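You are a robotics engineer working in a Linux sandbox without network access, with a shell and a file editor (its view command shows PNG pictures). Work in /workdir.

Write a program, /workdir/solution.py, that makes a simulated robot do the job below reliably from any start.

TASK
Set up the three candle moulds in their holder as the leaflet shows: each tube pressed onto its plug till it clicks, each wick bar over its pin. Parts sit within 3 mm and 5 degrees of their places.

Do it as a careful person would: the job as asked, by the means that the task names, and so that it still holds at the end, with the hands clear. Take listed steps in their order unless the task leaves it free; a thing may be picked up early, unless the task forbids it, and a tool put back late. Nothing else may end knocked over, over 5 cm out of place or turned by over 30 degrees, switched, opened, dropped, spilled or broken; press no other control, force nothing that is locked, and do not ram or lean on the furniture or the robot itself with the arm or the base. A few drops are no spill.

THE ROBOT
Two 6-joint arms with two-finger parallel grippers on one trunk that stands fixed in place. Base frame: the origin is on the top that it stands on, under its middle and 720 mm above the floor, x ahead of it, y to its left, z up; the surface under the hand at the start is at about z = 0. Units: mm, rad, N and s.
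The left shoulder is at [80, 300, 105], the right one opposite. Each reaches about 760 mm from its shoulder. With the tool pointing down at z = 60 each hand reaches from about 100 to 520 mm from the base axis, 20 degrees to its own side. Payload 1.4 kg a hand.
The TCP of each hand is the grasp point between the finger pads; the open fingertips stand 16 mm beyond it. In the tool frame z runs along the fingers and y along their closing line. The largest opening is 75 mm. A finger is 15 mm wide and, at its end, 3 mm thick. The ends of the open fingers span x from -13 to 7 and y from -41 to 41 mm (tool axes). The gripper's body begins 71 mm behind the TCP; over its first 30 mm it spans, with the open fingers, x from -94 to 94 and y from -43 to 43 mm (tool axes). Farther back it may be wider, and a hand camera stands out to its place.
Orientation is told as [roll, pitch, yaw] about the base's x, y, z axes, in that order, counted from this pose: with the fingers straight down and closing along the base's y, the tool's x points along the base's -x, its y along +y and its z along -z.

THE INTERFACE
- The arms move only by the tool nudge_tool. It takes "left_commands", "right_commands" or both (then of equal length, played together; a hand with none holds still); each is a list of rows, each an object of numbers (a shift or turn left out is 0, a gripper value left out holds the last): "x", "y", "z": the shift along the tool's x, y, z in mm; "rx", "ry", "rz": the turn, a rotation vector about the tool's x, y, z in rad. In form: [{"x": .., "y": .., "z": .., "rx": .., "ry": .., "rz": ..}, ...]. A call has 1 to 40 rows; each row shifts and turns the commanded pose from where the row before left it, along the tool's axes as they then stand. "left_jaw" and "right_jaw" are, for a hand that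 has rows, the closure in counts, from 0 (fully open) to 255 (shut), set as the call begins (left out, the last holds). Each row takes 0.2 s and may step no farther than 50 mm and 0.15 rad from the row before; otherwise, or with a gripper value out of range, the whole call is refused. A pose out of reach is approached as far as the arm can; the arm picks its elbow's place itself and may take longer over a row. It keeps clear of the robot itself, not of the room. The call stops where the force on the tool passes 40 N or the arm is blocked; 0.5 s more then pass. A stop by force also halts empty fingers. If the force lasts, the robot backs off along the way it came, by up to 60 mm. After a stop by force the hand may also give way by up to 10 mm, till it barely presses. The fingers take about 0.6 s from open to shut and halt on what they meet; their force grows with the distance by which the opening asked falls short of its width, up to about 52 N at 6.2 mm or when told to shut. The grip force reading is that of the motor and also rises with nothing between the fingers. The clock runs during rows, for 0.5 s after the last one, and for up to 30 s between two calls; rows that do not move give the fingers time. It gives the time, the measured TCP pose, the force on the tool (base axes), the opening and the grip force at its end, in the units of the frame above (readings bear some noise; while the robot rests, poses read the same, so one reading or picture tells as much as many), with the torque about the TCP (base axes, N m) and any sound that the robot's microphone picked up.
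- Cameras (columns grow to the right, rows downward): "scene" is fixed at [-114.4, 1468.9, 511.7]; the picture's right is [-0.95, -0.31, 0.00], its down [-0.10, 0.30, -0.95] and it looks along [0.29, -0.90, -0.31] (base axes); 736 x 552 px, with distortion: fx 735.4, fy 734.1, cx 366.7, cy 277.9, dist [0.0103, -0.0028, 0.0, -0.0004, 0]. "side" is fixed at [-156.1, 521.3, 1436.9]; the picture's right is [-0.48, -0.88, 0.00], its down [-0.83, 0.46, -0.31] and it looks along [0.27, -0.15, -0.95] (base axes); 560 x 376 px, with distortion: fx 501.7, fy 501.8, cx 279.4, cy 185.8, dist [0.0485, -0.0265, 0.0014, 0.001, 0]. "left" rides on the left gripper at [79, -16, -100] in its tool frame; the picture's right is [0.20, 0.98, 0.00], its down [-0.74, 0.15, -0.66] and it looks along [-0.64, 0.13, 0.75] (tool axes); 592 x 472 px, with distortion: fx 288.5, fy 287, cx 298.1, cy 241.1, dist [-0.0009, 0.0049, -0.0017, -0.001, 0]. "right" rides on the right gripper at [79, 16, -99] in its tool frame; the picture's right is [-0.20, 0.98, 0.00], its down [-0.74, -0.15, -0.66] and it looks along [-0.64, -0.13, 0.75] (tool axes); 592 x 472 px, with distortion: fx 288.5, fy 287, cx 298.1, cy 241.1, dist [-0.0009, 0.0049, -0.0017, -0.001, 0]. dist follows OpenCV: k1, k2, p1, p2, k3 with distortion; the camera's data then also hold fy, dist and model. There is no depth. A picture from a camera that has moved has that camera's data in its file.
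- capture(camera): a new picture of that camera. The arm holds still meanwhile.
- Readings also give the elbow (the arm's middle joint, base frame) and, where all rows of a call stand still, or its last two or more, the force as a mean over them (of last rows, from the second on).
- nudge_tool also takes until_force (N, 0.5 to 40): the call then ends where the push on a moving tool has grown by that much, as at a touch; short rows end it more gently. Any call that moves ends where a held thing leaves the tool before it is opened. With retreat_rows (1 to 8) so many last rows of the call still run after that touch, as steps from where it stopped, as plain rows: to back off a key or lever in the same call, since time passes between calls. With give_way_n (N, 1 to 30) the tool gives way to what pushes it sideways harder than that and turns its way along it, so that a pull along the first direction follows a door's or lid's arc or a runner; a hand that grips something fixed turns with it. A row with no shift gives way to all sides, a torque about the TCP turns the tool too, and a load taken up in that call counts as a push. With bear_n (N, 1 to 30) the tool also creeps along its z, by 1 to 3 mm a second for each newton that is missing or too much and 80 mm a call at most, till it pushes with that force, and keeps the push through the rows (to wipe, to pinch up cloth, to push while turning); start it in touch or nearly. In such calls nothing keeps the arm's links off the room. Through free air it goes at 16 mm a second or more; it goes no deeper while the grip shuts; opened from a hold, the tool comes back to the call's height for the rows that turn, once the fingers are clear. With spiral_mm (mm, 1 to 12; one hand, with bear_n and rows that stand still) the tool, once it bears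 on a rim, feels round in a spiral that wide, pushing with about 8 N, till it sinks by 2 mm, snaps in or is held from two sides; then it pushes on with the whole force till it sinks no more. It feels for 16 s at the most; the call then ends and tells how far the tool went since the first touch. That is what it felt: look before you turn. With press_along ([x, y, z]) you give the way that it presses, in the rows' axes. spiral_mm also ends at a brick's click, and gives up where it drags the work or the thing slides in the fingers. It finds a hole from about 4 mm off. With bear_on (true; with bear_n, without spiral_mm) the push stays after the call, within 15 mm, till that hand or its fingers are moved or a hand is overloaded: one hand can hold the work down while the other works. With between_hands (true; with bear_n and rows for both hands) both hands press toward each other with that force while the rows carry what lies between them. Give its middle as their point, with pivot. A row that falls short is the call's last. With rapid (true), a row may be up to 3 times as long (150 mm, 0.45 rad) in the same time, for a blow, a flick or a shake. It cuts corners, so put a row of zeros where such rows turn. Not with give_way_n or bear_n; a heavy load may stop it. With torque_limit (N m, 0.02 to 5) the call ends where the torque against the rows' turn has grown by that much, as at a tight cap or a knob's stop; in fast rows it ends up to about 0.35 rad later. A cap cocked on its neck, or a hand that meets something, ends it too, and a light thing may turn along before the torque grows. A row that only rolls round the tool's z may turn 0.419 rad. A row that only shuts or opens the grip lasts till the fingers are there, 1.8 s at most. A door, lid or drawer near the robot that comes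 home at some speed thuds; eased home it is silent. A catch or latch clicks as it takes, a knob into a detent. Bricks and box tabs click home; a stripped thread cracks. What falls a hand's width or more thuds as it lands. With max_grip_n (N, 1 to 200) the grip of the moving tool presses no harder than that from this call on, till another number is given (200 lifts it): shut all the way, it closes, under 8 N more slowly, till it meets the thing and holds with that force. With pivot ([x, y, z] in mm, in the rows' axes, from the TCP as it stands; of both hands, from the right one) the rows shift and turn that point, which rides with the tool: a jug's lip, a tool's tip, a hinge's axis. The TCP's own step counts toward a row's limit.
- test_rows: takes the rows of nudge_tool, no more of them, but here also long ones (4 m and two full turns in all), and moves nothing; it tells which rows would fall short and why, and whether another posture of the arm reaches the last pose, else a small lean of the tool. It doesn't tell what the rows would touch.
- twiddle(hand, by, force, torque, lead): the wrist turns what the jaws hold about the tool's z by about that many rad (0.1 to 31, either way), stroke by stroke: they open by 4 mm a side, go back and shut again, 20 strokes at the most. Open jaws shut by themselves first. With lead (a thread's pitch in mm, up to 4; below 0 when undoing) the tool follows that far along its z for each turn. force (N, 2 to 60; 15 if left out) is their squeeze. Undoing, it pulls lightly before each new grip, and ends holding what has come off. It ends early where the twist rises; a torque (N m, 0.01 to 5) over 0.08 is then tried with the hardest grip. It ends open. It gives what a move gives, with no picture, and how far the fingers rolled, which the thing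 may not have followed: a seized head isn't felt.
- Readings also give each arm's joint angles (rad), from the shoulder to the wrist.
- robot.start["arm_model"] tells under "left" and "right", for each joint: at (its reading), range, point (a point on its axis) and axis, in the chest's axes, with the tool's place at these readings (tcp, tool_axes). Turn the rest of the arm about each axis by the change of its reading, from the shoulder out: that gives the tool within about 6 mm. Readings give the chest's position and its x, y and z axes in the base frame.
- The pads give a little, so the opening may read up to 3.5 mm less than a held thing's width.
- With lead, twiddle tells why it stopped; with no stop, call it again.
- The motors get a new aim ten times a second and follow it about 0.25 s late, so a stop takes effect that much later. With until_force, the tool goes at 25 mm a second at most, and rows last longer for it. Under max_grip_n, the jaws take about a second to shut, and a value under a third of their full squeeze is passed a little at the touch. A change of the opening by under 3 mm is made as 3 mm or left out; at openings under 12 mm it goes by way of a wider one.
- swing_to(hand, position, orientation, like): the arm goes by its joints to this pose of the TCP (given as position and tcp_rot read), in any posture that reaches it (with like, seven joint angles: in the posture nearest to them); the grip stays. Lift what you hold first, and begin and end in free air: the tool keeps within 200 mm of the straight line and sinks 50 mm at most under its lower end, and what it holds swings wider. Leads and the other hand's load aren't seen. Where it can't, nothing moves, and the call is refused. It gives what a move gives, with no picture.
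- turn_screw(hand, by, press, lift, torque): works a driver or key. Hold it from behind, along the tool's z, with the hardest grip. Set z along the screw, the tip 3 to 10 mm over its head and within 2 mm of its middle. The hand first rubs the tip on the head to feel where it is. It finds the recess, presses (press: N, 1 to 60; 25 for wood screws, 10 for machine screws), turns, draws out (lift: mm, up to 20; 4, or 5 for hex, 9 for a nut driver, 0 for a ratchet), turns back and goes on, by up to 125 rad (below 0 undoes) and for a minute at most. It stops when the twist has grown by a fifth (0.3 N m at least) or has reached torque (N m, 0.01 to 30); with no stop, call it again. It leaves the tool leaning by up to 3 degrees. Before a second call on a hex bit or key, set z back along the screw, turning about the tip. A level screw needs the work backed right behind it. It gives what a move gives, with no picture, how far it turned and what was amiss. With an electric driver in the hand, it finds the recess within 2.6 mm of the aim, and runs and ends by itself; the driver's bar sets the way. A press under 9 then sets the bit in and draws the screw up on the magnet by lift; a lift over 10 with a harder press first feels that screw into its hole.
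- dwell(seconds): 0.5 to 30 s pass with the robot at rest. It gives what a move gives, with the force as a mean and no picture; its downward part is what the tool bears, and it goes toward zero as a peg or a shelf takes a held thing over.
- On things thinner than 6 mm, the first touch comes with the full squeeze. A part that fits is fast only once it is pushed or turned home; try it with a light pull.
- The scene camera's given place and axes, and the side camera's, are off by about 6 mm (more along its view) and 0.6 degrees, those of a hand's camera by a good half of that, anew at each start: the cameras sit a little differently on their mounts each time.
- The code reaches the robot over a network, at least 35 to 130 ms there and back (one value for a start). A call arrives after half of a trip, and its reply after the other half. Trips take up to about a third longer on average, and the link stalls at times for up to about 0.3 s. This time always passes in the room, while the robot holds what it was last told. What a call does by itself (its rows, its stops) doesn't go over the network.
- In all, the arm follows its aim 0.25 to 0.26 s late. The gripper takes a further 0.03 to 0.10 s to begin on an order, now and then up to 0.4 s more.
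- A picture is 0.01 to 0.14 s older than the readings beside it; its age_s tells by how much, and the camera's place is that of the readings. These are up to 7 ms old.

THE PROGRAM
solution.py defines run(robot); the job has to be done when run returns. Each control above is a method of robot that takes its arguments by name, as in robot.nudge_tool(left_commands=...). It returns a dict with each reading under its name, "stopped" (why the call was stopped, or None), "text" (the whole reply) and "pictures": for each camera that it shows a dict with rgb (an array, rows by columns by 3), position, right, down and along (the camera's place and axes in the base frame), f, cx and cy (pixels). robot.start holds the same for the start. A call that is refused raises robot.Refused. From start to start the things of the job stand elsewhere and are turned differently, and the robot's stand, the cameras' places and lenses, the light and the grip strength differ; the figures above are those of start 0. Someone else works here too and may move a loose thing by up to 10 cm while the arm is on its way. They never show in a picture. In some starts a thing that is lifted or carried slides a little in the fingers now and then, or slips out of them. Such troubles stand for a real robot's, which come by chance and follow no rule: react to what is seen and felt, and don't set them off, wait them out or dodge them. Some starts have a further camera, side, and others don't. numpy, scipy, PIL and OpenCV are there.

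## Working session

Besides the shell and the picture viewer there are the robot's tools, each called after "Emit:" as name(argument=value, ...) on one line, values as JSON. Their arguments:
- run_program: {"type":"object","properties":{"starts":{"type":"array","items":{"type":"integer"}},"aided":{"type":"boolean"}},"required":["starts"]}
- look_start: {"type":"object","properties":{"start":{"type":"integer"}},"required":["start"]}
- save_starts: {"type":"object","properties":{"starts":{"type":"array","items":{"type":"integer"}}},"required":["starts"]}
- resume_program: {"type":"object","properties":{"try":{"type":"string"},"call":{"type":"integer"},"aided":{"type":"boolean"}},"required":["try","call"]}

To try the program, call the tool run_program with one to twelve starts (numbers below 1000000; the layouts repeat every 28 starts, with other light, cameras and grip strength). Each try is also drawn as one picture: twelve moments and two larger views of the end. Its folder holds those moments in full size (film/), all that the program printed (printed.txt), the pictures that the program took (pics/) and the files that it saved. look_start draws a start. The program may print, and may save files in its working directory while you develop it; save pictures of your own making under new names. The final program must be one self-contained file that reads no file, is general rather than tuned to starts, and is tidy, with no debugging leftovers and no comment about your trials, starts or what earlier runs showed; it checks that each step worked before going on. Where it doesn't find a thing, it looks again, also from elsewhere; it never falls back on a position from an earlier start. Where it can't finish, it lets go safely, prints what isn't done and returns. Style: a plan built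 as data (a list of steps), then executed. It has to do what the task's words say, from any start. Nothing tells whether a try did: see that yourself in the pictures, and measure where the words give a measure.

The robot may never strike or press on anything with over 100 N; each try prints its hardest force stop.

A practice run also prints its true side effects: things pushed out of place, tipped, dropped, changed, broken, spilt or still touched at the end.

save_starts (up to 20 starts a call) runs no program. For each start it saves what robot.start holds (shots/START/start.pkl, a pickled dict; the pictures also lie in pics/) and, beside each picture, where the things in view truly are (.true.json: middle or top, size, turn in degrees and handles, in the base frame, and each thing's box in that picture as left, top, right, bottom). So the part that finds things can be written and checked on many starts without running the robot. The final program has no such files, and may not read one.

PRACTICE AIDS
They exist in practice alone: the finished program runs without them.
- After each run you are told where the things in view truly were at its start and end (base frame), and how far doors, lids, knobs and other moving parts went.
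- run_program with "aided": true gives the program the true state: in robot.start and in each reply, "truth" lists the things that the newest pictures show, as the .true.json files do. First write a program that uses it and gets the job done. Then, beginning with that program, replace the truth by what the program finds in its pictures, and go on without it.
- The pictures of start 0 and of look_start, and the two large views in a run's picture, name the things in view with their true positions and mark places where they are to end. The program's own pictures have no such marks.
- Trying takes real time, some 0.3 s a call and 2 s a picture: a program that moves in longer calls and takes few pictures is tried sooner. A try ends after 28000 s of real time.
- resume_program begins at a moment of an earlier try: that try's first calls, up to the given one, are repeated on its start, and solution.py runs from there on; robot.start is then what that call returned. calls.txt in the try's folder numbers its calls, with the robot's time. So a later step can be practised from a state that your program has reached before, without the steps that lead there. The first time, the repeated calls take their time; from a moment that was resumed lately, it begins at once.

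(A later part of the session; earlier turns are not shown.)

```bash
cd /workdir && cat src/e_arm.py src/f_scene.py
```

```text
# ---------------------------------------------------------------- moving an arm

LEVERS = np.array([450., 450., 400., 260., 220., 130.])  # about how far the hand moves for a radian of each joint
SAG = np.array([0, .06, .085, .3, .65, .35]) * DEG  # how far a joint bends for each N m
PLAY = np.array([.14, .1, .1, .2, .2, .25]) * DEG
PERCH = np.array([0, -24, 97, 81, 90, 0]) * DEG
MOUNT_SPREAD = np.r_[2.5, 2.5, 5.5, [.4 * DEG] * 3]
ERROR_SPREAD = np.r_[np.array([.6, .6, .7, 2.5, 2.5, 4]) * DEG, SAG / 3 + 1e-6, MOUNT_SPREAD, 1.5, 1.5, 1.5, .004, .006, 1e-6]
STANCE = np.array([0, 0, 1.5, 0, -.5 * DEG, 0])  # how the arms stand off their readings on average


class Arm:
    """An arm whose true joint angles and camera mount differ from the readings by errors that are calibrated.

    errors holds six joint offsets, six corrections of SAG, the camera's twist on its mount and the twist of the
    whole arm about the place of its TCP at the start, where the readings are nearly true.
    """

    def __init__(self, robot, name):
        self.robot, self.name, self.side = robot, name, SIDES[name]
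        self.lag = np.array([-FRICTION, FRICTION])
        self.held, self.held_width, self.heard = None, 0., ''
        self.note(robot.start)
        self.aim = self.first = self.read
        self.home_swing, self.is_home = self.read[0], True
        self.calibrate(np.zeros(len(ERROR_SPREAD)))

    def note(self, reply):
        pose = shift(*reply[f'{self.name}_position'])
        pose[:3, :3] = Rotation.from_euler('xyz', reply[f'{self.name}_tcp_rot']).as_matrix()
        self.read = joints_for(self.side, pose @ DOWN)
        self.opening = reply[f'{self.name}_opening']
        self.force = np.array(reply[f'{self.name}_ft_force'])

    def calibrate(self, errors):
        self.errors, self.mount = errors, camera_mount(self.side) @ twist(errors[12:18])
        read, true = links(self.side, np.array([self.first, self.true_joints(self.first)]))[5][:, :3, 3]
        self.base = shift(*read) @ twist(STANCE + errors[18:]) @ shift(*-true)

    def true_joints(self, read):
        return read + self.errors[:6] + (SAG + self.errors[6:12]) * weight_torques(self.side, read)

    def read_joints(self, true):
        read = true - self.errors[:6]
        for _ in range(2):
            read = read + true - self.true_joints(read)
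        return read

    def frames(self, joints):
        return [self.base @ frame for frame in links(self.side, joints)]

    def joints_for(self, tool):
        return joints_for(self.side, inverse(self.base) @ tool)

    def camera(self, read):
        return self.frames(self.true_joints(read))[5] @ self.mount

    @property
    def joints(self):
        return self.true_joints(self.read)

    def perch(self, swing):
        """A posture with the hand held high, close over the arm's foot."""
        return self.true_joints(PERCH + np.multiply.outer(swing, np.eye(6)[0]))

    @property
    def home(self):
        return self.perch(self.home_swing)

    @property
    def tool(self):
        return self.frames(self.joints)[5]

    @property
    def has_dropped(self):
        return self.held is not None and self.opening < self.held_width / 3

    def solids(self, joints):
        frames = self.frames(joints)
        return [solid.at(frames[link]) for link, solid in LINK_BOXES]

    def slack(self, joints):
        """How far postures stay from the joints' limits and from a stretched elbow; negative if out of reach."""
        read = joints - self.errors[:6]
        return np.nan_to_num(np.minimum(np.minimum(read - JOINT_LOW, JOINT_HIGH - read).min(-1),
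                                        (joints[..., 2] - .45) / 2), nan=-1)

    def send(self, aims, **options):
        """Leads the motors' aim through these postures, one row for each."""
        for first in range(0, len(aims), 40):
            batch = np.vstack([self.aim, aims[first:first + 40]])
            poses = links(self.side, batch)[5]
            rows = [dict(zip(('x', 'y', 'z', 'rx', 'ry', 'rz'), step)) for step in untwist(inverse(poses[:-1]) @ poses[1:]).tolist()]
            reply = self.robot.nudge_tool(**{f'{self.name}_commands': rows}, **options)
            self.note(reply)
            self.heard += str(reply.get('heard', ''))
            stopped = reply['stopped'] or ('out of reach' in reply['text'] and 'out of reach')
            self.aim = self.read if stopped else batch[-1]
            if self.has_dropped:
                raise Trouble(f'the {self.held.name} has slipped out of the fingers')
            if stopped:
                raise Trouble(f'the {self.name} arm was stopped: {stopped}')

    def paced(self, postures, pace):
        """Spaces postures along a way: about pace mm a row, with an easy start and end."""
        steps = untwist(inverse(links(self.side, postures[:-1])[5]) @ links(self.side, postures[1:])[5])
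        rows = np.r_[0, np.cumsum(np.maximum(length(steps[:, :3]) / pace, length(steps[:, 3:]) / min(.1, pace / 220)))]
        gaps = np.ones(int(np.ceil(rows[-1] + 1.7)))
        gaps[[0, -1]] = .3
        gaps[[1, -2]] *= .85
        marks = np.cumsum(gaps) / gaps.sum() * rows[-1]
        return np.transpose([np.interp(marks, rows, column) for column in postures.T])

    def follow(self, legs, pace=32., learn=True):
        """Goes along ways in joint space, aiming ahead by what friction makes each joint trail."""
        anchor, lead, heading, aims = self.read, self.aim - self.read, np.zeros(6, int), []
        for target in self.read_joints(np.vstack([self.paced(leg, pace) for leg in legs])):
            moving = np.abs(target - anchor) > .03 * DEG
            heading = np.where(moving, np.sign(target - anchor).astype(int), heading)
            lead = np.where(moving, self.lag[np.maximum(heading, 0), range(6)], lead)
            anchor = np.where(moving, target, anchor)
            aims.append(target + lead)
        self.send(np.array(aims + aims[-1:]))
        for joint in np.flatnonzero(heading * learn):
            trail, way = (self.aim - self.read)[joint], max(heading[joint], 0)
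            if abs(trail - heading[joint] * FRICTION[joint]) < FRICTION[joint] + .5 * DEG:
                self.lag[way, joint] += .6 * (trail - self.lag[way, joint])

    def go_straight(self, pose, pace=12., learn=True):
        way = self.joints_for(between(self.tool, pose, np.linspace(0, 1, 13)))
        if np.isnan(way).any():
            raise NoWay(f'the {self.name} arm cannot reach there')
        self.follow([way], pace, learn)

    def settle(self, pose, tolerance, point=np.eye(4)):
        """Goes to a pose nearby until a point that rides with the tool is within the tolerance."""
        for _ in range(3):
            if apart(self.tool @ point, pose @ point) < tolerance:
                break
            self.go_straight(pose, 8.)

    def set_jaws(self, opening):
        counts = int(round(255 * (1 - np.clip(opening / WIDEST, 0, 1))))
        self.send(np.tile(self.aim, (5, 1)), **{f'{self.name}_jaw': counts})


# ---------------------------------------------------------------- what is where, and the ways between

class Scene:
    """The things as last seen.  Until all parts are found, the room that the tallest could fill is avoided."""

    def __init__(self, robot):
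        self.robot, self.random = robot, np.random.default_rng(1)
        self.arms = [Arm(robot, name) for name in SIDES]
        self.holder, self.leaflet, self.table, self.walls = Holder(), Leaflet(), None, []
        self.lenses = {}
        self.plugs = [Plug(mould, self.holder) for mould in MOULDS]
        self.tubes = [Tube(plug) for plug in self.plugs]
        self.bars = [Bar(plug, tube) for plug, tube in zip(self.plugs, self.tubes)]
        self.parts = self.plugs + self.tubes + self.bars

    def things(self, skip=()):
        return [thing for thing in [self.holder, self.leaflet] + self.parts
                if thing.pose is not None and thing not in skip and all(thing is not arm.held for arm in self.arms)]

    def solids(self, skip=()):
        return [solid for thing in self.things(skip) for solid in thing.solids_at()]

    def missing(self):
        return [part for part in self.parts if part.pose is None]

    def seat(self, part):
        return self.holder.pose @ part.seat

    @contextlib.contextmanager
    def supposing(self, poses):
        """For a while, these things have these poses."""
        actual = {thing: thing.pose for thing in poses}
        try:
            for thing in poses:
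                thing.pose = poses[thing]
            yield
        finally:
            for thing in poses:
                thing.pose = actual[thing]

    def foreseeing(self, part):
        """For a while, the scene is as it will be when this part's turn comes."""
        return self.supposing({each: self.seat(each) for each in self.parts[:self.parts.index(part)]})

    def other(self, arm):
        return self.arms[self.arms[0] is arm]

    def clearance(self, arm, joints, opening, load=None, skip=()):
        """For each posture, the room that the arm and its load (spheres in the tool's frame) have to spare.

        Things in skip do not count, and the other arm is taken to be at home.
        """
        frames, other = arm.frames(joints), self.other(arm)
        fixed = [(solid, 0) for solid in self.walls] + [(solid, 10) for solid in MAST + arm_foot(other.side)]
        fixed += [(solid, 40) for solid in other.solids(other.home)]
        foot, floor = [(solid, 8) for solid in arm_foot(arm.side)], box((-3e3, -3e3, -1e3), (3e3, 3e3, 0))
        wide = [(solid, 6) for solid in self.solids(skip) + [floor]]
        close = [(solid, 0) for solid, _ in wide]
        groups = [(frames[1], LINK_SPHERES[1], wide[:-1]), (frames[2], LINK_SPHERES[2], wide + foot),
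                  (frames[3], LINK_SPHERES[3], wide + foot), (frames[5], hand_spheres(arm.side), wide + foot),
                  (frames[5], finger_spheres(opening), close + foot)]
        if load is not None:
            groups.append((frames[5], load, close + foot))
        room = np.full(len(joints), 50.)
        for frame, spheres, solids in groups:
            narrow(room, frame, spheres, solids + fixed)
            if frame is frames[5]:
                narrow(room, inverse(frames[1]) @ frame, spheres, [(LINK_BOXES[0][1], 14)])
        return room

    def headroom(self, arm, joints):
        """For each posture, how far the arm stays above the height that missing parts may reach."""
        heights = [np.ptp(np.vstack([solid.corners() for solid in part.solids])[:, Z]) for part in self.missing()]
        if not heights:
            return np.full(len(joints), 1e3)
        frames = arm.frames(joints)
        groups = [(2, LINK_SPHERES[2]), (3, LINK_SPHERES[3]), (5, hand_spheres(arm.side)), (5, finger_spheres(WIDEST)[::3])]
        return np.min([(apply(frames[link], spheres[:, :3])[..., Z] - spheres[:, 3]).min(1)
                       for link, spheres in groups], 0) - max(heights) - 8

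    def postures(self, arm, count):
        """Random postures with the hand pointing downward or outward."""
        low, high = np.array([[-80, -45, 30, -10, 50, -112], [95, 55, 140, 70, 130, 112]]) * DEG
        joints = self.random.uniform(low, high, (count, 6))
        joints[:, 3] = np.pi - joints[:, 1] - joints[:, 2] - joints[:, 3]
        return joints[arm.slack(joints) > 3 * DEG]

    def waypoints(self, arm, ends, count):
        """Postures for a road map: above the ends, near them, between them and anywhere."""
        noise = self.random.normal(size=(count, 6)) * self.random.uniform(20, 170, (count, 1)) / LEVERS
        along = np.clip(self.random.uniform(-.4, 1.4, (count, 1)), 0, 1)
        lifted = arm.joints_for((shift(z=[[30], [60], [100], [150]]) @ arm.frames(ends)[5]).reshape(-1, 4, 4))
        nodes = np.vstack([along * ends[0] + (1 - along) * ends[1] + noise, self.postures(arm, count // 4)])
        nodes = np.vstack([lifted, self.random.permutation(nodes)])
        return nodes[arm.slack(nodes) > 2 * DEG]

    def route(self, arm, goal, load):
        """Legs in joint space from the arm's posture to the goal, on a lazily checked road map."""
        ends = np.array([arm.joints, goal])

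        def rooms(joints):
            return np.array([self.clearance(arm, joints, arm.opening, load), self.headroom(arm, joints)])

        def is_free(joints):
            """Where an end has little room, the way has to gain room as it leaves that end."""
            gain = np.multiply.outer([margin / 150, margin / 45], length((joints[:, None] - ends) * LEVERS))
            return np.all(rooms(joints) > np.minimum((at_ends[:, None] + gain).min(2), margin), 0)

        def leg(a, b):
            return np.linspace(a, b, int(length((b - a) * LEVERS) / 12) + 3)

        def shortened(stops):
            last = next(k for k in range(len(stops) - 1, 0, -1) if k == 1 or is_free(leg(stops[0], stops[k])).all())
            return [leg(stops[0], stops[last])] + (shortened(stops[last:]) if last < len(stops) - 1 else [])

        at_ends = rooms(ends) - 1.5
        for count, margin in ((150, 18), (500, 12), (900, 7)):
            if is_free(leg(*ends)).all():
                return [leg(*ends)]
            nodes = self.waypoints(arm, ends, 3 * count)
            nodes = np.vstack([ends, nodes[is_free(nodes)][:count]])
            cost, checked = length((nodes[:, None] - nodes) * LEVERS) ** 2 + 1e4, set()
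            for _ in range(count // 2):
                previous = dijkstra(cost, indices=1, return_predecessors=True)[1]
                stops = [0]
                while stops[-1] > 1 or len(stops) == 1:
                    stops.append(previous[stops[-1]])
                if stops[-1] < 0:
                    break
                for a, b in zip(stops, stops[1:]):
                    if (a, b) not in checked and not is_free(leg(nodes[a], nodes[b])).all():
                        cost[a, b] = cost[b, a] = 0
                    checked.add((a, b))
                if cost[stops[:-1], stops[1:]].all():
                    return shortened(nodes[stops])
        raise NoWay(f'there is no free way for the {arm.name} arm')

    def travel(self, arm, goal):
        """Only one arm is away from home at a time."""
        self.send_home(self.other(arm))
        legs = self.route(arm, goal, None if arm.held is None else arm.held.spheres(arm.held.grip))
        arm.is_home = False
        arm.follow(legs)

    def send_home(self, arm):
        if not arm.is_home:
            self.travel(arm, arm.home)
            arm.is_home = True

    def shoot(self, camera):
        """Takes a picture with a fixed camera, or with an arm's."""
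        arm = camera if isinstance(camera, Arm) else None
        name = arm.name if arm else camera
        picture = self.robot.capture(camera=name)['pictures'][name]
        shot = Shot(picture, arm.camera(arm.read) if arm else camera_pose(picture))
        solids = MAST + [solid for each in self.arms
                         for solid in arm_foot(each.side) + each.solids(each.joints)[:2 if each is arm else None]]
        shot.unobstructed = shot.without([solid.corners() for solid in solids], 5)
        shot.free = shot.unobstructed
        if arm:
            shot.arm, shot.read, shot.opening = arm, arm.read, arm.opening
            shot.place()
            self.lenses[arm] = shot
        return shot

    def unhidden(self, shot, skip=()):
        """The pixels of a shot that show neither the robot nor a known thing."""
        return shot.without([apply(thing.pose, thing.hull()) for thing in self.things(skip)], 2)

    def view(self, arm, joints, points, near=420.):
        """For each posture, how well the hand's camera would see each of these points (0 to 1)."""
        lens = copy.copy(self.lenses[arm])
        lens.unobstructed, lens.opening = np.pad(np.ones(np.subtract(lens.free.shape, 24), np.uint8), 12), WIDEST
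        lens.place()
        cameras = arm.frames(joints)[5] @ arm.mount
        offsets = points - cameras[:, None, :3, 3]
        seen = sample(lens.free, lens.project(apply(lens.pose @ inverse(cameras), points)))
        return seen * ramp(length(offsets), near + 340, near) * ramp(-unit(offsets)[..., Z], .35, .65)

    def in_sight(self, arm, joints, point, skip):
        """For each posture, whether nothing stands between the hand's camera and the point."""
        eyes = (arm.frames(joints)[5] @ arm.mount)[:, None, :3, 3]
        lines = point + np.linspace(.1, 1, 16)[:, None] * (eyes - point)
        return np.min([solid.distance(lines) for solid in self.solids(skip) + MAST + arm_foot(1) + arm_foot(-1)], (0, 2)) > 6
```

```bash
cd /workdir && cat src/j_handling.py src/k_job.py
```

```text
# ---------------------------------------------------------------- taking and placing parts

NEARLY_KNOWN = np.array([4, 4, 2, .006, .006, .05])
IN_HAND = np.array([3, .4, 3, .008, .05, .008])
SLID = np.array([6, .5, 6, .02, .2, .02])
IN_SEAT = np.array([2, 2, 3, .04, .04, .1])
FEELERS = [(0, 0)] * 3 + [(radius * np.cos(2.4 * k), radius * np.sin(2.4 * k)) for k in range(13) for radius in [.5 * (k + 2) ** .5]]


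def mm_deg(pose):  #DBG
    return untwist(pose) * [1, 1, 1, 57.3, 57.3, 57.3]  #DBG


class Handling:
    """Fine moves go by the latest picture, so that what is left of an arm's errors cancels out."""

    def __init__(self, survey):
        self.survey, self.scene, self.planner = survey, survey.scene, Planner(survey.scene)
        self.last_stand = {}  # for each part, the arm that last let go of it, and its posture afterwards

    def see(self, shot, thing, pose, spread=NEARLY_KNOWN, about=None):
        """Where a shot shows a thing, or a stack, that should be close to this pose."""
        held = shot.arm.held
        others = self.scene.solids(getattr(thing, 'things', [thing])) + (held.solids_at(shot.tool @ held.grip) if held else [])
        frame = shift(*(pose if about is None else about)[:3, 3])
        fit = shot.best_fit(thing, pose, spread, others, frame)
        print('    see', thing.name, round(fit.support, 2), round(fit.merit, 1), mm_deg(inverse(frame) @ fit.pose @ inverse(pose) @ frame))  #DBG
        if not fit.is_good:
            raise Trouble(f'the {thing.name} is not seen where it should be')
        return fit.pose

    def see_held(self, shot):
        """Finds how the part sits between the fingers."""
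        part = shot.arm.held
        for spread in (IN_HAND, SLID):
            fit = shot.best_fit(part, shot.tool @ part.grip, spread, self.scene.solids(), shot.tool)
            print('    held', part.name, round(fit.support, 2), round(fit.merit, 1), mm_deg(inverse(shot.tool) @ fit.pose @ inverse(part.grip)))  #DBG
            if fit.is_good:
                part.grip = inverse(shot.tool) @ fit.pose
                return
        raise Trouble(f'the {part.name} is not seen in the hand')

    def grasp(self, part, move):
        """Closes the fingers on a part.  If it is not where it was, they draw back and it counts as lost."""
        scene, arm, pose, hold = self.scene, move.arm, move.source.pose, move.source.askew @ move.hold
        spread = IN_SEAT if self.planner.is_near_seat(part, pose) else NEARLY_KNOWN
        ready = pose @ hold @ shift(z=-part.back_off)
        scene.travel(arm, arm.joints_for(ready))
        arm.heard = ''
        arm.set_jaws(move.source.opening)
        try:
            for gap in (18, 0):
                pose = self.see(scene.shoot(arm), part, pose, spread)
                if stray(part, move.source.pose, pose) > 20:
                    raise Trouble(f'the {part.name} has moved')
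                arm.go_straight(pose @ hold @ shift(z=-gap))
                arm.settle(pose @ hold @ shift(z=-gap), 1.5)
            arm.set_jaws(0)
            print('    opening', arm.opening, 'grip', arm.robot.log[-1][2][arm.name + '_gripper_force'])  #DBG
            if not max(move.width - 5, 1) < arm.opening < move.width + 2:
                raise Trouble(f'the fingers have missed the {part.name}')
        except Trouble:
            arm.set_jaws(move.source.opening)
            arm.go_straight(ready)
            self.survey.lose(part, pose[:3, 3], scene.shoot(arm))
            raise
        arm.held, arm.held_width, part.grip = part, arm.opening, inverse(move.hold)
        part.grip[[X, Z], 3] = (inverse(arm.tool) @ pose @ move.source.askew)[[X, Z], 3]

    def carry(self, arm, stops):
        """Takes the held part to over one of these stops.  If it slides in the fingers, the move is made to suit."""
        part, move = arm.held, None
        for _ in range(4):
            self.see_held(self.scene.shoot(arm))
            if move and stray(part, part.grip, inverse(move.hold)) < 5:
                return move
            move = self.planner.move_as_held(arm, stops)
            self.scene.travel(arm, arm.joints_for(shift(z=move.stop.lift) @ move.target.pose @ move.hold))
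        raise Trouble(f'the {part.name} keeps sliding in the fingers')

    def let_go(self, move, pose):
        arm, part = move.arm, move.arm.held
        arm.held, part.pose = None, pose
        arm.set_jaws(move.target.opening)
        arm.go_straight(arm.tool @ shift(z=-part.back_off))
        self.last_stand[part] = arm, arm.joints

    def put_down(self, move):
        arm, part = move.arm, move.arm.held
        goal = move.target.pose @ inverse(part.grip)
        arm.go_straight(shift(z=7) @ goal)
        arm.settle(shift(z=7) @ goal, 1.5)
        arm.go_straight(shift(z=-1.5) @ goal, 4., learn=False)
        self.let_go(move, part.rested(arm.tool @ part.grip))

    def bring(self, part, goals):
        """Takes a part, by way of the table if need be, until it hangs over one of these stops."""
        for _ in range(5):
            move = self.planner.next_move(part, goals)
            if not self.planner.is_near_seat(part, part.pose):
                self.survey.inspect(part, move.arm, move.arm.joints_for(move.source.pose @ move.hold @ shift(z=-55)))
                move = self.planner.next_move(part, goals)
            print(len(self.scene.robot.log), 'move', part.name, move.arm.name, 'w', move.width, 'hold', move.hold[:3, 3], round(np.arcsin(-move.hold[2, 0]) / DEG), 'from', part.pose[:3, 3], 'to', move.stop.pose[:3, 3], move.stop.is_seat, self.planner.debug)  #DBG
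            lift, stop = self.planner.source(part).lift, move.stop
            self.grasp(part, move)
            move.arm.go_straight(shift(z=lift) @ move.arm.tool, 18.)
            move = self.carry(move.arm, [stop])
            if any(stop is goal for goal in goals):
                return move
            self.put_down(move)
        raise Trouble(f'the {part.name} does not get to its place')

    def set_aside(self, part):
        with contextlib.suppress(NoWay):
            self.put_down(self.bring(part, self.planner.open_stops(part)))

    def keep_within_reach(self, part):
        """Moves a part into the open if it would be hard to take once the parts before it stand in the holder."""
        self.survey.search()
        with self.scene.foreseeing(part):
            later = self.planner.effort(part)
        if later > 14 and self.planner.effort(part) < later - 4:
            self.set_aside(part)

    def uncover(self, part):
        """Moves the loose parts away that keep the fingers from this one."""
        scene, effort = self.scene, self.planner.effort(part)
        near = [other for other in scene.parts if other is not part and not other.is_seated and apart(other.pose, part.pose) < 170]
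        near.sort(key=lambda other: apart(other.pose, part.pose))
        for count in range(1, len(near) + 1) if effort > 25 else ():
            with scene.supposing(dict.fromkeys(near[:count])):
                helps = self.planner.effort(part) < effort - 10
            if helps:
                for other in near[:count]:
                    self.set_aside(other)
                return

    def insert(self, move):
        """Lines the held part up and lowers it lightly, again and again until it enters.  Gives its pose in the seat."""
        arm, part = move.arm, move.arm.held
        seat, seen = shift(z=-part.release) @ move.target.pose, self.scene.holder.pose
        for offset in FEELERS:
            arm.go_straight(shift(*offset, part.entry + 6) @ seat @ inverse(part.grip), 15.)
            shot = self.scene.shoot(arm)
            self.see_held(shot)
            seen = self.see(shot, part.base, seen, about=seat @ part.tip)
            seat = shift(*(seen @ part.seat @ part.tip - seat @ part.tip)[:3, 3]) @ seat
            goal = shift(*offset) @ seat @ inverse(part.grip)
            arm.settle(shift(z=part.entry + 5) @ goal, .8, part.grip @ part.tip)
            print('    hover', (arm.tool @ part.grip @ part.tip - seat @ part.tip)[:3, 3])  #DBG
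            arm.go_straight(shift(z=part.entry - 6) @ goal, 3., learn=False)
            print(len(self.scene.robot.log), '   tap', np.round(offset, 1), (arm.tool @ part.grip @ part.tip - seat @ part.tip)[:3, 3], 'entry', part.entry, arm.force)  #DBG
            if height(arm, seat) < part.entry - 2.5:
                return shift(*offset) @ seat
        raise Trouble(f'the {part.name} does not go in')

    def lower(self, arm, seat):
        """Lowers the held part into its seat.  If it catches on the way, it is eased up and set down a little aside."""
        part = arm.held
        goal = shift(z=part.release - 1.5) @ seat @ inverse(part.grip)
        for offset in FEELERS[2:]:
            arm.go_straight(shift(*offset) @ goal, 4., learn=False)
            print('    down', (arm.tool @ part.grip - seat)[:3, 3], arm.force)  #DBG
            if height(arm, seat) < part.release + 1.9:
                return
            arm.go_straight(shift(z=height(arm, seat) - part.release + 4) @ goal, 4., learn=False)

    def press(self, move, seat):
        """Aims below the seat by as much as the joints give under a growing force along the tube, and lets go after the click."""
        arm, tube = move.arm, move.arm.held
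        joints = arm.joints_for(shift(z=-height(arm, seat)) @ arm.tool)
        give = joint_torques(arm.side, arm.frames(joints), seat[:3, 3], np.array([0, 0, -1.])) / STIFFNESS
        rest, mm_per_newton = arm.read_joints(joints), apart(*arm.frames(np.array([joints, joints + give]))[5])
        step = min(4, 17 / mm_per_newton)
        with contextlib.suppress(Trouble):
            for force in np.arange(step, min(41, 105 / mm_per_newton), step):
                is_last = 'snap' in arm.heard
                arm.send(np.linspace(arm.aim, rest + force * give, 5)[1:])
                print(len(self.scene.robot.log), '   press', round(force), mm_deg(inverse(shift(*seat[:3, 3])) @ arm.tool @ arm.held.grip @ inverse(seat) @ shift(*seat[:3, 3])), arm.force, arm.heard)  #DBG
                if is_last or length(arm.force) > 33:
                    break
            arm.send(np.linspace(arm.aim, rest, 8)[1:])
        tube.presses, tube.has_clicked = tube.presses + 1, tube.has_clicked or 'snap' in arm.heard
        self.let_go(move, shift(z=0 if tube.has_clicked else 2.5) @ self.scene.seat(tube))

    def check(self, part, *shots):
        """Makes sure that a part sits well on its base; in doubt it is looked at from elsewhere too."""
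        scene, offsets = self.scene, []
        part.pose = scene.seat(part)
        for shot in itertools.chain(shots, (self.survey.look_at(part, *self.last_stand[part]) for _ in range(3))):
            with contextlib.suppress(Trouble):
                seat = self.see(shot, part.base, scene.holder.pose, about=part.pose) @ part.seat
                offsets.append(untwist(inverse(seat) @ self.see(shot, part, seat, IN_SEAT)))
                print('  check', part.name, mm_deg(twist(offsets[-1])))  #DBG
                if part.sits_well(np.median(offsets, 0)):
                    part.is_seated = True
                    return
        part.upset()
        if offsets:
            part.pose, part.is_seated = part.pose @ twist(np.median(offsets, 0)), False
        else:
            self.survey.lose(part, part.pose[:3, 3], shot)
        raise Trouble(f'the {part.name} does not sit as it should')

    def install(self, part):
        """Puts a plug or a bar in its place."""
        self.survey.search()
        self.uncover(part)
        move = self.bring(part, [self.planner.seat(part)])
        self.lower(move.arm, self.insert(move))
        self.let_go(move, self.scene.seat(part))
        self.check(part, self.scene.shoot(move.arm))

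    def install_tube(self, tube):
        """Sets a tube on its plug and presses it.  If it does not click, it is gripped from above and pressed again."""
        self.survey.search()
        for _ in range(3):
            if tube.presses or stray(tube, tube.pose, self.scene.seat(tube)) < 8:
                move = self.planner.move_to_press(tube)
                self.grasp(tube, move)
                self.press(move, self.scene.seat(tube))
            else:
                self.uncover(tube)
                move = self.bring(tube, [self.planner.seat(tube)])
                self.press(move, self.insert(move))
            if tube.has_clicked:
                return self.check(tube, self.scene.shoot(move.arm))
        self.check(tube, self.scene.shoot(move.arm))

    def confirm(self, bar):
        """Looks at a finished mould once more, and puts its bar right if it has been disturbed."""
        if bar.is_seated:
            self.check(bar)
        else:
            self.install(bar)

    def clear_hands(self):
        for arm in sorted(self.scene.arms, key=lambda arm: arm.is_home):
            self.scene.send_home(arm)

    def empty_hands(self):
        """After trouble: what is still held is put on the table, and what has fallen counts as lost."""
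        for arm in self.scene.arms:
            if arm.held:
                arm.note(self.scene.robot.dwell(seconds=2))
                if not arm.has_dropped:
                    self.unload(arm)
            if arm.held:
                part, arm.held = arm.held, None
                part.upset()
                self.survey.lose(part, (arm.tool @ part.grip)[:3, 3])
                arm.set_jaws(arm.held_width + 10)

    def unload(self, arm):
        scene, part = self.scene, arm.held
        with contextlib.suppress(Trouble):
            self.see_held(scene.shoot(arm))
        if self.planner.is_near_seat(part, arm.tool @ part.grip) and height(arm, scene.seat(part)) < part.lift:
            arm.go_straight(shift(z=part.lift - height(arm, scene.seat(part))) @ arm.tool)
        as_it_hangs = part.resting(twist(untwist(arm.tool @ part.grip) * [0, 0, 0, 1, 1, 1]))
        for rests in (part.rests, [as_it_hangs]):
            with contextlib.suppress(NoWay):
                move = self.planner.move_as_held(arm, sum(self.planner.table_stops(part, rests), []))
                scene.travel(arm, arm.joints_for(shift(z=move.stop.lift) @ move.target.pose @ move.hold))
                with contextlib.suppress(Trouble):
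                    self.see_held(scene.shoot(arm))
                if rests is not part.rests:
                    part.upset()
                return self.put_down(move)
        raise Trouble(f'the {part.name} cannot be put down')


def height(arm, seat):
    """How far the held part is above a pose."""
    return (arm.tool @ arm.held.grip - seat)[Z, 3]


def stray(part, a, b):
    """By how much two poses of a part differ, at its worst point."""
    points = part.hull() if not part.is_round else np.outer([part.hull()[:, Z].min(), part.hull()[:, Z].max()], np.eye(3)[Z])
    return length(apply(a, points) - apply(b, points)).max()


# ---------------------------------------------------------------- the job

Step = namedtuple('Step', 'aim action arguments tries')


def make_plan(survey, handling):
    """The leaflet's order: first the plugs, then the tubes, then the bars."""
    scene = survey.scene
    return [
        Step('raise the hands', survey.raise_hands, (), 2),
        Step('find the holder', survey.look_round, (), 2),
        *[Step(f'calibrate the {arm.name} arm', survey.study_holder, (arm,), 2) for arm in scene.arms],
        Step('find the parts', survey.survey_table, (), 3),
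        *[Step(f'keep the {part.name} within reach', handling.keep_within_reach, (part,), 5) for part in scene.parts],
        *[Step(f'put the {plug.name} into its pocket', handling.install, (plug,), 8) for plug in scene.plugs],
        *[Step(f'press the {tube.name} onto its plug', handling.install_tube, (tube,), 8) for tube in scene.tubes],
        *[Step(f'lay the {bar.name} over its pin', handling.install, (bar,), 8) for bar in scene.bars],
        *[Step(f'check the {bar.mould.name} mould', handling.confirm, (bar,), 6) for bar in scene.bars],
        Step('move the hands clear', handling.clear_hands, (), 3),
    ]


def succeeds(step, handling):
    """Tries a step, each time with empty hands, until it works or its tries are used up."""
    for _ in range(step.tries):
        try:
            handling.empty_hands()
            step.action(*step.arguments)
            return True
        except (Trouble, handling.scene.robot.Refused, np.linalg.LinAlgError) as trouble:
            print(len(handling.scene.robot.log), end=' ')  #DBG
            print(f'Trouble in the step "{step.aim}": {trouble}')
    return False


def run(robot):
    survey = Survey(Scene(robot))
    handling = Handling(survey)
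    plan = make_plan(survey, handling)
    while plan and succeeds(plan[0], handling):
        plan.pop(0)
    if plan:
        succeeds(plan[-1], handling)
        print('Not done:', '; '.join(step.aim for step in plan[:-1] or plan))
    else:
        print('The three moulds are set up.')
```

```bash
cd /workdir && cat src/g_survey.py src/h_survey.py
```

```text
# ---------------------------------------------------------------- calibrating the arms

Sighting = namedtuple('Sighting', 'in_camera whitening')
LOOSE = np.array([25, 25, 20, .08, .08, .08])


class Calibration:
    """The fingers show how each hand's camera is mounted, and the holder shows how each arm is bent."""

    def __init__(self, scene):
        self.scene, self.mounts, self.sightings = scene, {}, {}

    def count(self, arm):
        return sum(shot.arm is arm for shot in self.sightings)

    def fit_mount(self, arm, shots):
        """Fits the outline of the fingers to the arm's pictures."""
        tools = [shot.tool for shot in shots]
        outlines = [apply(tool, finger_outline(shot.opening)) for shot, tool in zip(shots, tools)]
        brightness = [np.log(cv2.GaussianBlur(shot.rgb, (0, 0), 1).mean(2, dtype=np.float32) + 12) for shot in shots]

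        def mount(motion):
            for shot, tool in zip(shots, tools):
                shot.pose = tool @ camera_mount(arm.side) @ twist(motion)

        def contrast(offset):
            mount(np.r_[offset, 0, 0, 0])
            total = 0
            for shot, outline, image in zip(shots, outlines, brightness):
                pixels = shot.project(outline)
                across = 2 * unit(pixels[:, 1] - pixels[:, 0]) @ [[0, 1], [-1, 0]]
                total += np.minimum(np.abs(np.diff(sample(image, pixels[:, 0] + [across, -across]), axis=0)), .5).sum()
            return total

        def residual(motion):
            mount(motion)
            return np.concatenate([np.sum((shot.project(outline[found, 0]) - pixels) * normal, 1)
                                   for shot, outline, (found, pixels, normal) in zip(shots, outlines, edges)]) / .6

        sideways = np.arange(-9, 9.1, 1.5)
        motion = np.r_[max(itertools.product(sideways, sideways, range(-18, 19, 4)), key=contrast), 0, 0, 0]
        for reach in (5, 3, 2):
            mount(motion)
            edges = [shot.find_edges(outline, reach) for shot, outline in zip(shots, outlines)]
            motion, information = least_squares(residual, motion, MOUNT_SPREAD, reach / 2.5)
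        self.mounts[arm] = motion, np.linalg.cholesky(information / len(shots) + 1e-6 * np.eye(6)).T
        arm.calibrate(np.r_[arm.errors[:12], motion, arm.errors[18:]])
        for shot in shots:
            shot.place()

    def sight_holder(self, shot):
        """Fits the holder in a hand's picture and, if it fits well, calibrates anew."""
        scene, holder = self.scene, self.scene.holder
        shot.place()
        if shot.shows(apply(holder.pose, holder.edges(None)[:, 0])).mean() < .5:
            return
        pose, starts = holder.pose, [holder.pose]
        for spread in (1, .4, .2) if self.count(shot.arm) < 4 else (.3,):
            wobble = scene.random.normal(size=(30, 6)) * [0, 0, 14, .05, .05, .05] * spread
            overlap, pose = shot.overlap(holder, np.r_[[pose], pose @ twist(wobble)], shot.free, 90 * spread)
            starts.append(pose)
        flips = [np.eye(4)] + ([] if self.sightings else [shift(-10) @ turn(Z, np.pi)])
        fit, flip = max(((shot.fit(holder, start @ flip, LOOSE, scene.solids([holder]), reaches=(8, 5, 3, 2, 2)), flip)
                         for start in starts for flip in flips), key=lambda each: each[0].count)
        if overlap < .6 or fit.support < .65 or fit.count < 110:
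            return
        holder.pose = holder.pose @ flip
        origins, axes = joint_axes(shot.arm.side, shot.arm.frames(shot.read))
        play = np.c_[np.cross(axes, fit.pose[:3, 3] - origins), axes].T * PLAY
        covariance = inverse(fit.information + np.diag(LOOSE ** -2.)) + play @ play.T + np.diag([.04] * 3 + [1e-7] * 3)
        self.sightings[shot] = Sighting(inverse(shot.pose) @ fit.pose, inverse(np.linalg.cholesky(covariance)))
        self.solve()

    def misses(self, arm):
        """For each of an arm's sightings, how far it is from the holder's pose, in standard deviations."""
        shots = [shot for shot in self.sightings if shot.arm is arm]
        if not shots:
            return {}
        pose = self.scene.holder.pose
        seen = arm.camera(np.array([shot.read for shot in shots])) @ [self.sightings[shot].in_camera for shot in shots]
        offsets = np.c_[seen[:, :3, 3] - pose[:3, 3], untwist(seen @ inverse(pose))[:, 3:]]
        return {shot: self.sightings[shot].whitening @ offset for shot, offset in zip(shots, offsets)}

    def solve(self):
        """Solves for both arms' errors and the holder's place, so that all sightings agree."""
        arms, holder = self.scene.arms, self.scene.holder
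        before = holder.pose

        def residual(x):
            holder.pose, rows = shift(x[0], x[1]) @ before @ turn(Z, x[2]), []
            for arm, errors in zip(arms, x[3:].reshape(2, -1)):
                arm.calibrate(errors)
                motion, whitening = self.mounts[arm]
                rows += [whitening @ (errors[12:18] - motion), *self.misses(arm).values()]
            return np.concatenate(rows)

        x = np.r_[0, 0, 0, arms[0].errors, arms[1].errors]
        for softness in (30, 2.5):
            x = least_squares(residual, x, np.r_[60, 60, .2, ERROR_SPREAD, ERROR_SPREAD], softness, 2)[0]
        residual(x)

    def review(self, arm):
        """Fits anew the sightings that disagree with the rest, and drops those that still do."""
        for again in (True, False):
            for shot, miss in self.misses(arm).items():
                if length(miss) > 7:
                    del self.sightings[shot]
                    self.solve()
                    if again:
                        self.sight_holder(shot)


# ---------------------------------------------------------------- finding things

Find = namedtuple('Find', 'score part pose')
ON_TABLE = np.array([7, 7, 1.5, .008, .008, .1])
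ON_BASE = np.array([6, 6, 3, .06, .06, .35])


class Survey:
    """Takes pictures from wherever they are needed, and finds the things in them."""

    def __init__(self, scene):
        self.scene, self.calibration, self.shots, self.clue = scene, Calibration(scene), [], None

    def shots_of(self, *arms):
        return [shot for shot in self.shots if shot.arm in arms]

    def look_from(self, arm, joints):
        self.scene.travel(arm, joints)
        if arm.opening < WIDEST - 3:
            arm.set_jaws(WIDEST)
        self.shots.append(self.scene.shoot(arm))
        return self.shots[-1]

    def look_from_best(self, arm, joints, worth):
        """Looks from the worthiest of these postures that the arm can get to."""
        for index in np.argsort(-worth)[:6]:
            with contextlib.suppress(NoWay):
                return self.look_from(arm, joints[index])
        raise NoWay(f'the {arm.name} hand finds no place to look from')

    def rise(self, arm):
        """Straight up, clear of any pin between the fingers, and then back over the arm's own foot."""
        start, heading = arm.tool, turn(Z, -arm.side * arm.read[0])
        high = shift(z=225 - start[Z, 3]) @ start
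        high[:3, :3] = (heading @ turn(Y, -22 * DEG) @ inverse(heading) @ start)[:3, :3]
        arm.go_straight(high, 25.)
        arm.go_straight(arm.frames(arm.home)[5], 30.)

    def choose_home(self, arm):
        """A perch that is swung as far outward as the room allows."""
        swings = np.arange(-60, 31, 10) * DEG
        arm.home_swing, arm.is_home = swings[np.argmax(self.scene.clearance(arm, arm.perch(swings), arm.opening) > 30)], False

    def find_furniture(self):
        """Places the holder, the leaflet, the table and, beyond its long edges, walls to keep away from."""
        scene = self.scene
        for shot in self.shots_of(*scene.arms):
            shot.place()
        if not self.calibration.sightings:
            score, pose = best_place(self.shots, HOLDER_PROBES, np.arange(0, 180, 5) * DEG)
            scene.holder.pose = pose if score > 1 else None
        score, pose = best_place(self.shots, LEAFLET_PROBES, np.arange(0, 360, 5) * DEG)
        scene.leaflet.pose = pose if score > .6 else None
        if scene.holder.pose is not None:
            table = (colour_map(self.shots, TABLE, 0.)[0] > .6).astype(np.uint8)
            patches = cv2.connectedComponents(cv2.morphologyEx(table, cv2.MORPH_OPEN, np.ones((9, 9))))[1]
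            cells = MAP[patches == 1 + np.argmax(np.bincount(patches.ravel())[1:])]
            low, high = np.percentile((cells - scene.holder.pose[:2, 3]) @ scene.holder.pose[:2, :2], [.3, 99.7], axis=0)
            scene.table = box((*low, -50), (*high, 0)).at(scene.holder.pose)
            scene.walls = [box((-2e3, y, -1e3), (2e3, y + 500, 2e3)).at(scene.holder.pose) for y in (low[Y] - 530, high[Y] + 30)]

    def study_holder(self, arm):
        """Calibrates an arm on the holder, seen from postures that differ as much as they can."""
        scene, calibration = self.scene, self.calibration
        for shot in self.shots_of(arm):
            calibration.sight_holder(shot)
        for _ in range(14):
            if calibration.count(arm) >= 6:
                calibration.review(arm)
            if calibration.count(arm) >= 6:
                return
            joints = self.lookouts(arm)
            seen = scene.view(arm, joints, apply(scene.holder.pose, scene.holder.edges(None)[::8, 0])).mean(1)
            used = np.array([shot.read for shot in self.shots_of(arm)])
            novelty = length((joints[:, None] - used) * [1, 1, 1, 1, 1.2, .5]).min(1)
            calibration.sight_holder(self.look_from_best(arm, joints, seen ** 4 * novelty))
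        raise Trouble(f'the {arm.name} hand does not see the holder well enough')

    def lookouts(self, arm):
        scene = self.scene
        joints = scene.postures(arm, 2500)
        joints = joints[(joints[:, 1] < 30 * DEG) & (arm.frames(joints)[5][:, Z, 3] > 190)]
        return joints[np.minimum(scene.clearance(arm, joints, WIDEST), scene.headroom(arm, joints)) > 25]

    def look_further(self):
        """Looks at those parts of the table within reach that the shots show least, above all near the clue."""
        scene, shots = self.scene, self.shots_of(*self.scene.arms)
        cells = np.dstack([MAP, 0 * MAP[..., 0]])[::8, ::8].reshape(-1, 3)
        reach = np.min([length(cells - ARM_BASE * (1, side, 0)) for side in SIDES.values()], 0)
        gaps = np.min([solid.distance(cells) for solid in scene.solids() + MAST + arm_foot(1) + arm_foot(-1)], 0)
        wanted = (scene.table.distance(cells) < 1) & (reach < 780) & (cells[:, X] > -200) & (gaps > 15)
        seen = colour_map(shots, TABLE, 0., [scene.unhidden(shot) for shot in shots])[1][::8, ::8].ravel()
        interest = 1 if self.clue is None else .05 + np.exp(-(length((cells - self.clue)[:, :2]) / 160) ** 2)
        need = (np.exp(-seen / .2) * interest)[wanted]
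        offers = []
        for arm in scene.arms:
            joints = self.lookouts(arm)
            offers.append((arm, joints, scene.view(arm, joints, cells[wanted]) @ need * (.7 if arm.is_home else 1)))
        return self.look_from_best(*max(offers, key=lambda offer: offer[2].max()))

    def peaks(self, share):
        """Places on the table where a map is highest."""
        peaks = (share > .3) & (share == cv2.dilate(share, np.ones((9, 9))))
        places = MAP[peaks][np.argsort(-share[peaks])]
        return places[self.scene.table.distance(np.c_[places, 0 * places[:, 0]]) < 1][:14]

    def seeds(self, shots, frees):
        """Places where the shots agree on what may be a missing part, each with the parts that it could be."""
        scene = self.scene
        for parts, height, blur in ((scene.plugs, 12, 1.2), (scene.tubes, 28, 2.5), (scene.bars, 13, 1.2)):
            if any(part.pose is None for part in parts):
                share = cv2.GaussianBlur(colour_map(shots, parts[0].colour, height, frees)[0], (0, 0), blur)
                yield from ((place, parts) for place in self.peaks(share))
        for tube in scene.tubes:
            if tube.pose is None:
                pattern = np.subtract(*rim_pattern(tube, MAP_STEP))
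                share = cv2.filter2D(colour_map(shots, GLINT, 2 * tube.half, frees)[0], -1, 1.5 * pattern)
                yield from ((place, scene.tubes) for place in self.peaks(share)[:3])

    def identify(self, part, place, shots, frees, skip=()):
        """The best pose of a part near a place, for each of the ways in which it may rest."""
        point, others = np.r_[place, 15], self.scene.solids([part, *skip])
        around = point + np.r_[[(0, 0, 0)], ring(25, 0, 8)[:, 0]]
        worth = np.array([sample(free, shot.project(around)[None]).mean() ** 2 * np.sqrt(max(unit(shot.pose[:3, 3] - point)[Z], 0))
                          / max(shot.pixel_size(point), .9) for shot, free in zip(shots, frees)])
        best = [k for k in np.argsort(-worth)[:3] if worth[k] > .15 * worth.max()]
        for rest in part.rests:
            for first in best[:2]:
                overlap, pose = shots[first].locate(part, shift(*place) @ rest, frees[first])
                if overlap > .33:
                    fit = shots[first].best_fit(part, pose, ON_TABLE, others)
                    pose = part.rested(fit.pose)
                    overlaps = [shots[k].overlap(part, [pose], frees[k], 7)[0] for k in best]
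                    yield Find((np.average(overlaps, weights=worth[best]) + fit.support) / 2, part, pose)
                    if fit.support > .75 or overlap > .7:
                        break

    def find_parts(self, shots):
        """Gives each missing part the pose that suits it best, as long as no better claim lies there."""
        scene = self.scene
        frees = [scene.unhidden(shot) for shot in shots]
        finds = [find for place, parts in self.seeds(shots, frees) for part in parts if not part.is_seated
                 for find in self.identify(part, place, shots, frees) if part.pose is None or not part.shows_rim_only(find.pose)]
        self.finds = finds  #DBG
        claimed = []
        for score, part, pose in sorted(finds, key=lambda find: -find.score):
            if score > .6 and not any(part.colour == other.part.colour and apart(pose, other.pose) < 35 for other in claimed):
                claimed.append(Find(score, part, pose))
                if part.pose is None:
                    part.pose = pose

    def find_on_base(self, part, shot):
        """A part that was lost near its seat may have come down in it, or askew on its base."""
        seat = self.scene.seat(part)
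        if self.clue is not None and length(self.clue[:2] - seat[:2, 3]) < 80 and all(thing.is_seated for thing in part.base.things):
            fit = shot.best_fit(part, seat, ON_BASE, self.scene.solids())
            print('    on base', part.name, round(fit.support, 2), round(fit.merit, 1), mm_deg(inverse(seat) @ fit.pose))  #DBG
            if fit.support > .68 and fit.merit > 5:
                part.pose = fit.pose

    def lose(self, part, clue, *shots):
        """A part is gone, perhaps to near this point.  Only these shots and later ones can tell where it is."""
        part.pose, part.is_seated, self.clue, self.shots = None, False, clue, list(shots)

    def search(self):
        """Finds the missing parts in the hands' shots, and takes more shots until it has them all."""
        scene = self.scene
        for _ in range(14):
            shots = self.shots_of(*scene.arms)
            for part in scene.missing() if shots else ():
                self.find_on_base(part, shots[-1])
            if scene.missing() and shots:
                self.find_parts(shots)
            if not scene.missing():
                return
            print('   missing', [part.name for part in scene.missing()])  #DBG
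            self.look_further()
        self.shots = []
        raise Trouble(f'not found: {", ".join(part.name for part in scene.missing())}')

    def look_at(self, part, arm, joints):
        """Looks at a part from a posture close to this one, other than the one that the arm is in."""
        scene = self.scene
        noise = scene.random.normal(size=(1500, 6)) * scene.random.uniform(10, 110, (1500, 1)) / LEVERS
        noise = noise[(arm.slack(joints + noise) > 4 * DEG) & (arm.frames(joints + noise)[5][:, Z, 3] > 110)]
        noise = noise[scene.clearance(arm, joints + noise, WIDEST) > 22]
        joints, points = joints + noise, apply(part.pose, part.hull())
        if not len(joints):
            joints, noise = self.lookouts(arm), np.zeros(6)
        worth = scene.view(arm, joints, points[::3], 220.).mean(1) ** 3 * scene.in_sight(arm, joints, points.mean(0), [part])
        worth *= 2 + scene.view(arm, joints, points.mean(0) + ring(90, 0, 12)[:, 0]).mean(1) - length(noise * LEVERS) / 400
        return self.look_from_best(arm, joints, worth * ramp(length((joints - arm.joints) * LEVERS), 0, 80))

    def inspect(self, part, arm, joints):
        """Makes sure of a part on the table.  If it is gone, or is not what it seemed, it is sought."""
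        scene, last = self.scene, part.pose
        shot = self.look_at(part, arm, joints)
        kin = [other for other in scene.parts if other.colour == part.colour and not other.is_seated]
        finds = [find for other in kin for find in self.identify(other, last[:2, 3], [shot], [scene.unhidden(shot, [part])], [part])
                 if other is part or not other.shows_rim_only(find.pose)]
        best = max(finds, key=lambda find: find.score, default=Find(0, part, last))
        print('    inspect', part.name, [(f.part.name, round(float(f.score), 2)) for f in finds], best.pose[:2, 3] - last[:2, 3])  #DBG
        self.lose(part, (best.part.pose if best.score > .62 else last)[:3, 3], shot)
        if best.score > .62:
            best.part.pose = best.pose
        self.search()

    def raise_hands(self):
        scene = self.scene
        for arm in scene.arms:
            self.shots.append(scene.shoot(arm))
            self.rise(arm)
        self.shots += [scene.shoot(name) for name in scene.robot.start['pictures'] if name not in SIDES]

    def look_round(self):
        """Looks about from over the arms' feet, where nothing can stand, until the furniture is found."""
        scene = self.scene
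        for swings, wrist in (((70, 35, 0), 0), ((52, 18), -20), ((80, 45, 10), 15)):
            for arm in scene.arms:
                for swing in swings:
                    self.look_from(arm, arm.perch(swing * DEG) + wrist * DEG * np.eye(6)[3])
                scene.send_home(arm)
                self.calibration.fit_mount(arm, self.shots_of(arm))
            self.find_furniture()
            if scene.holder.pose is not None and scene.leaflet.pose is not None:
                break
        if scene.holder.pose is None:
            raise Trouble('the holder is not found')
        for arm in scene.arms:
            self.choose_home(arm)
            scene.send_home(arm)

    def survey_table(self):
        self.find_furniture()
        for _ in range(4):
            self.look_further()
        self.find_furniture()
        self.search()
```

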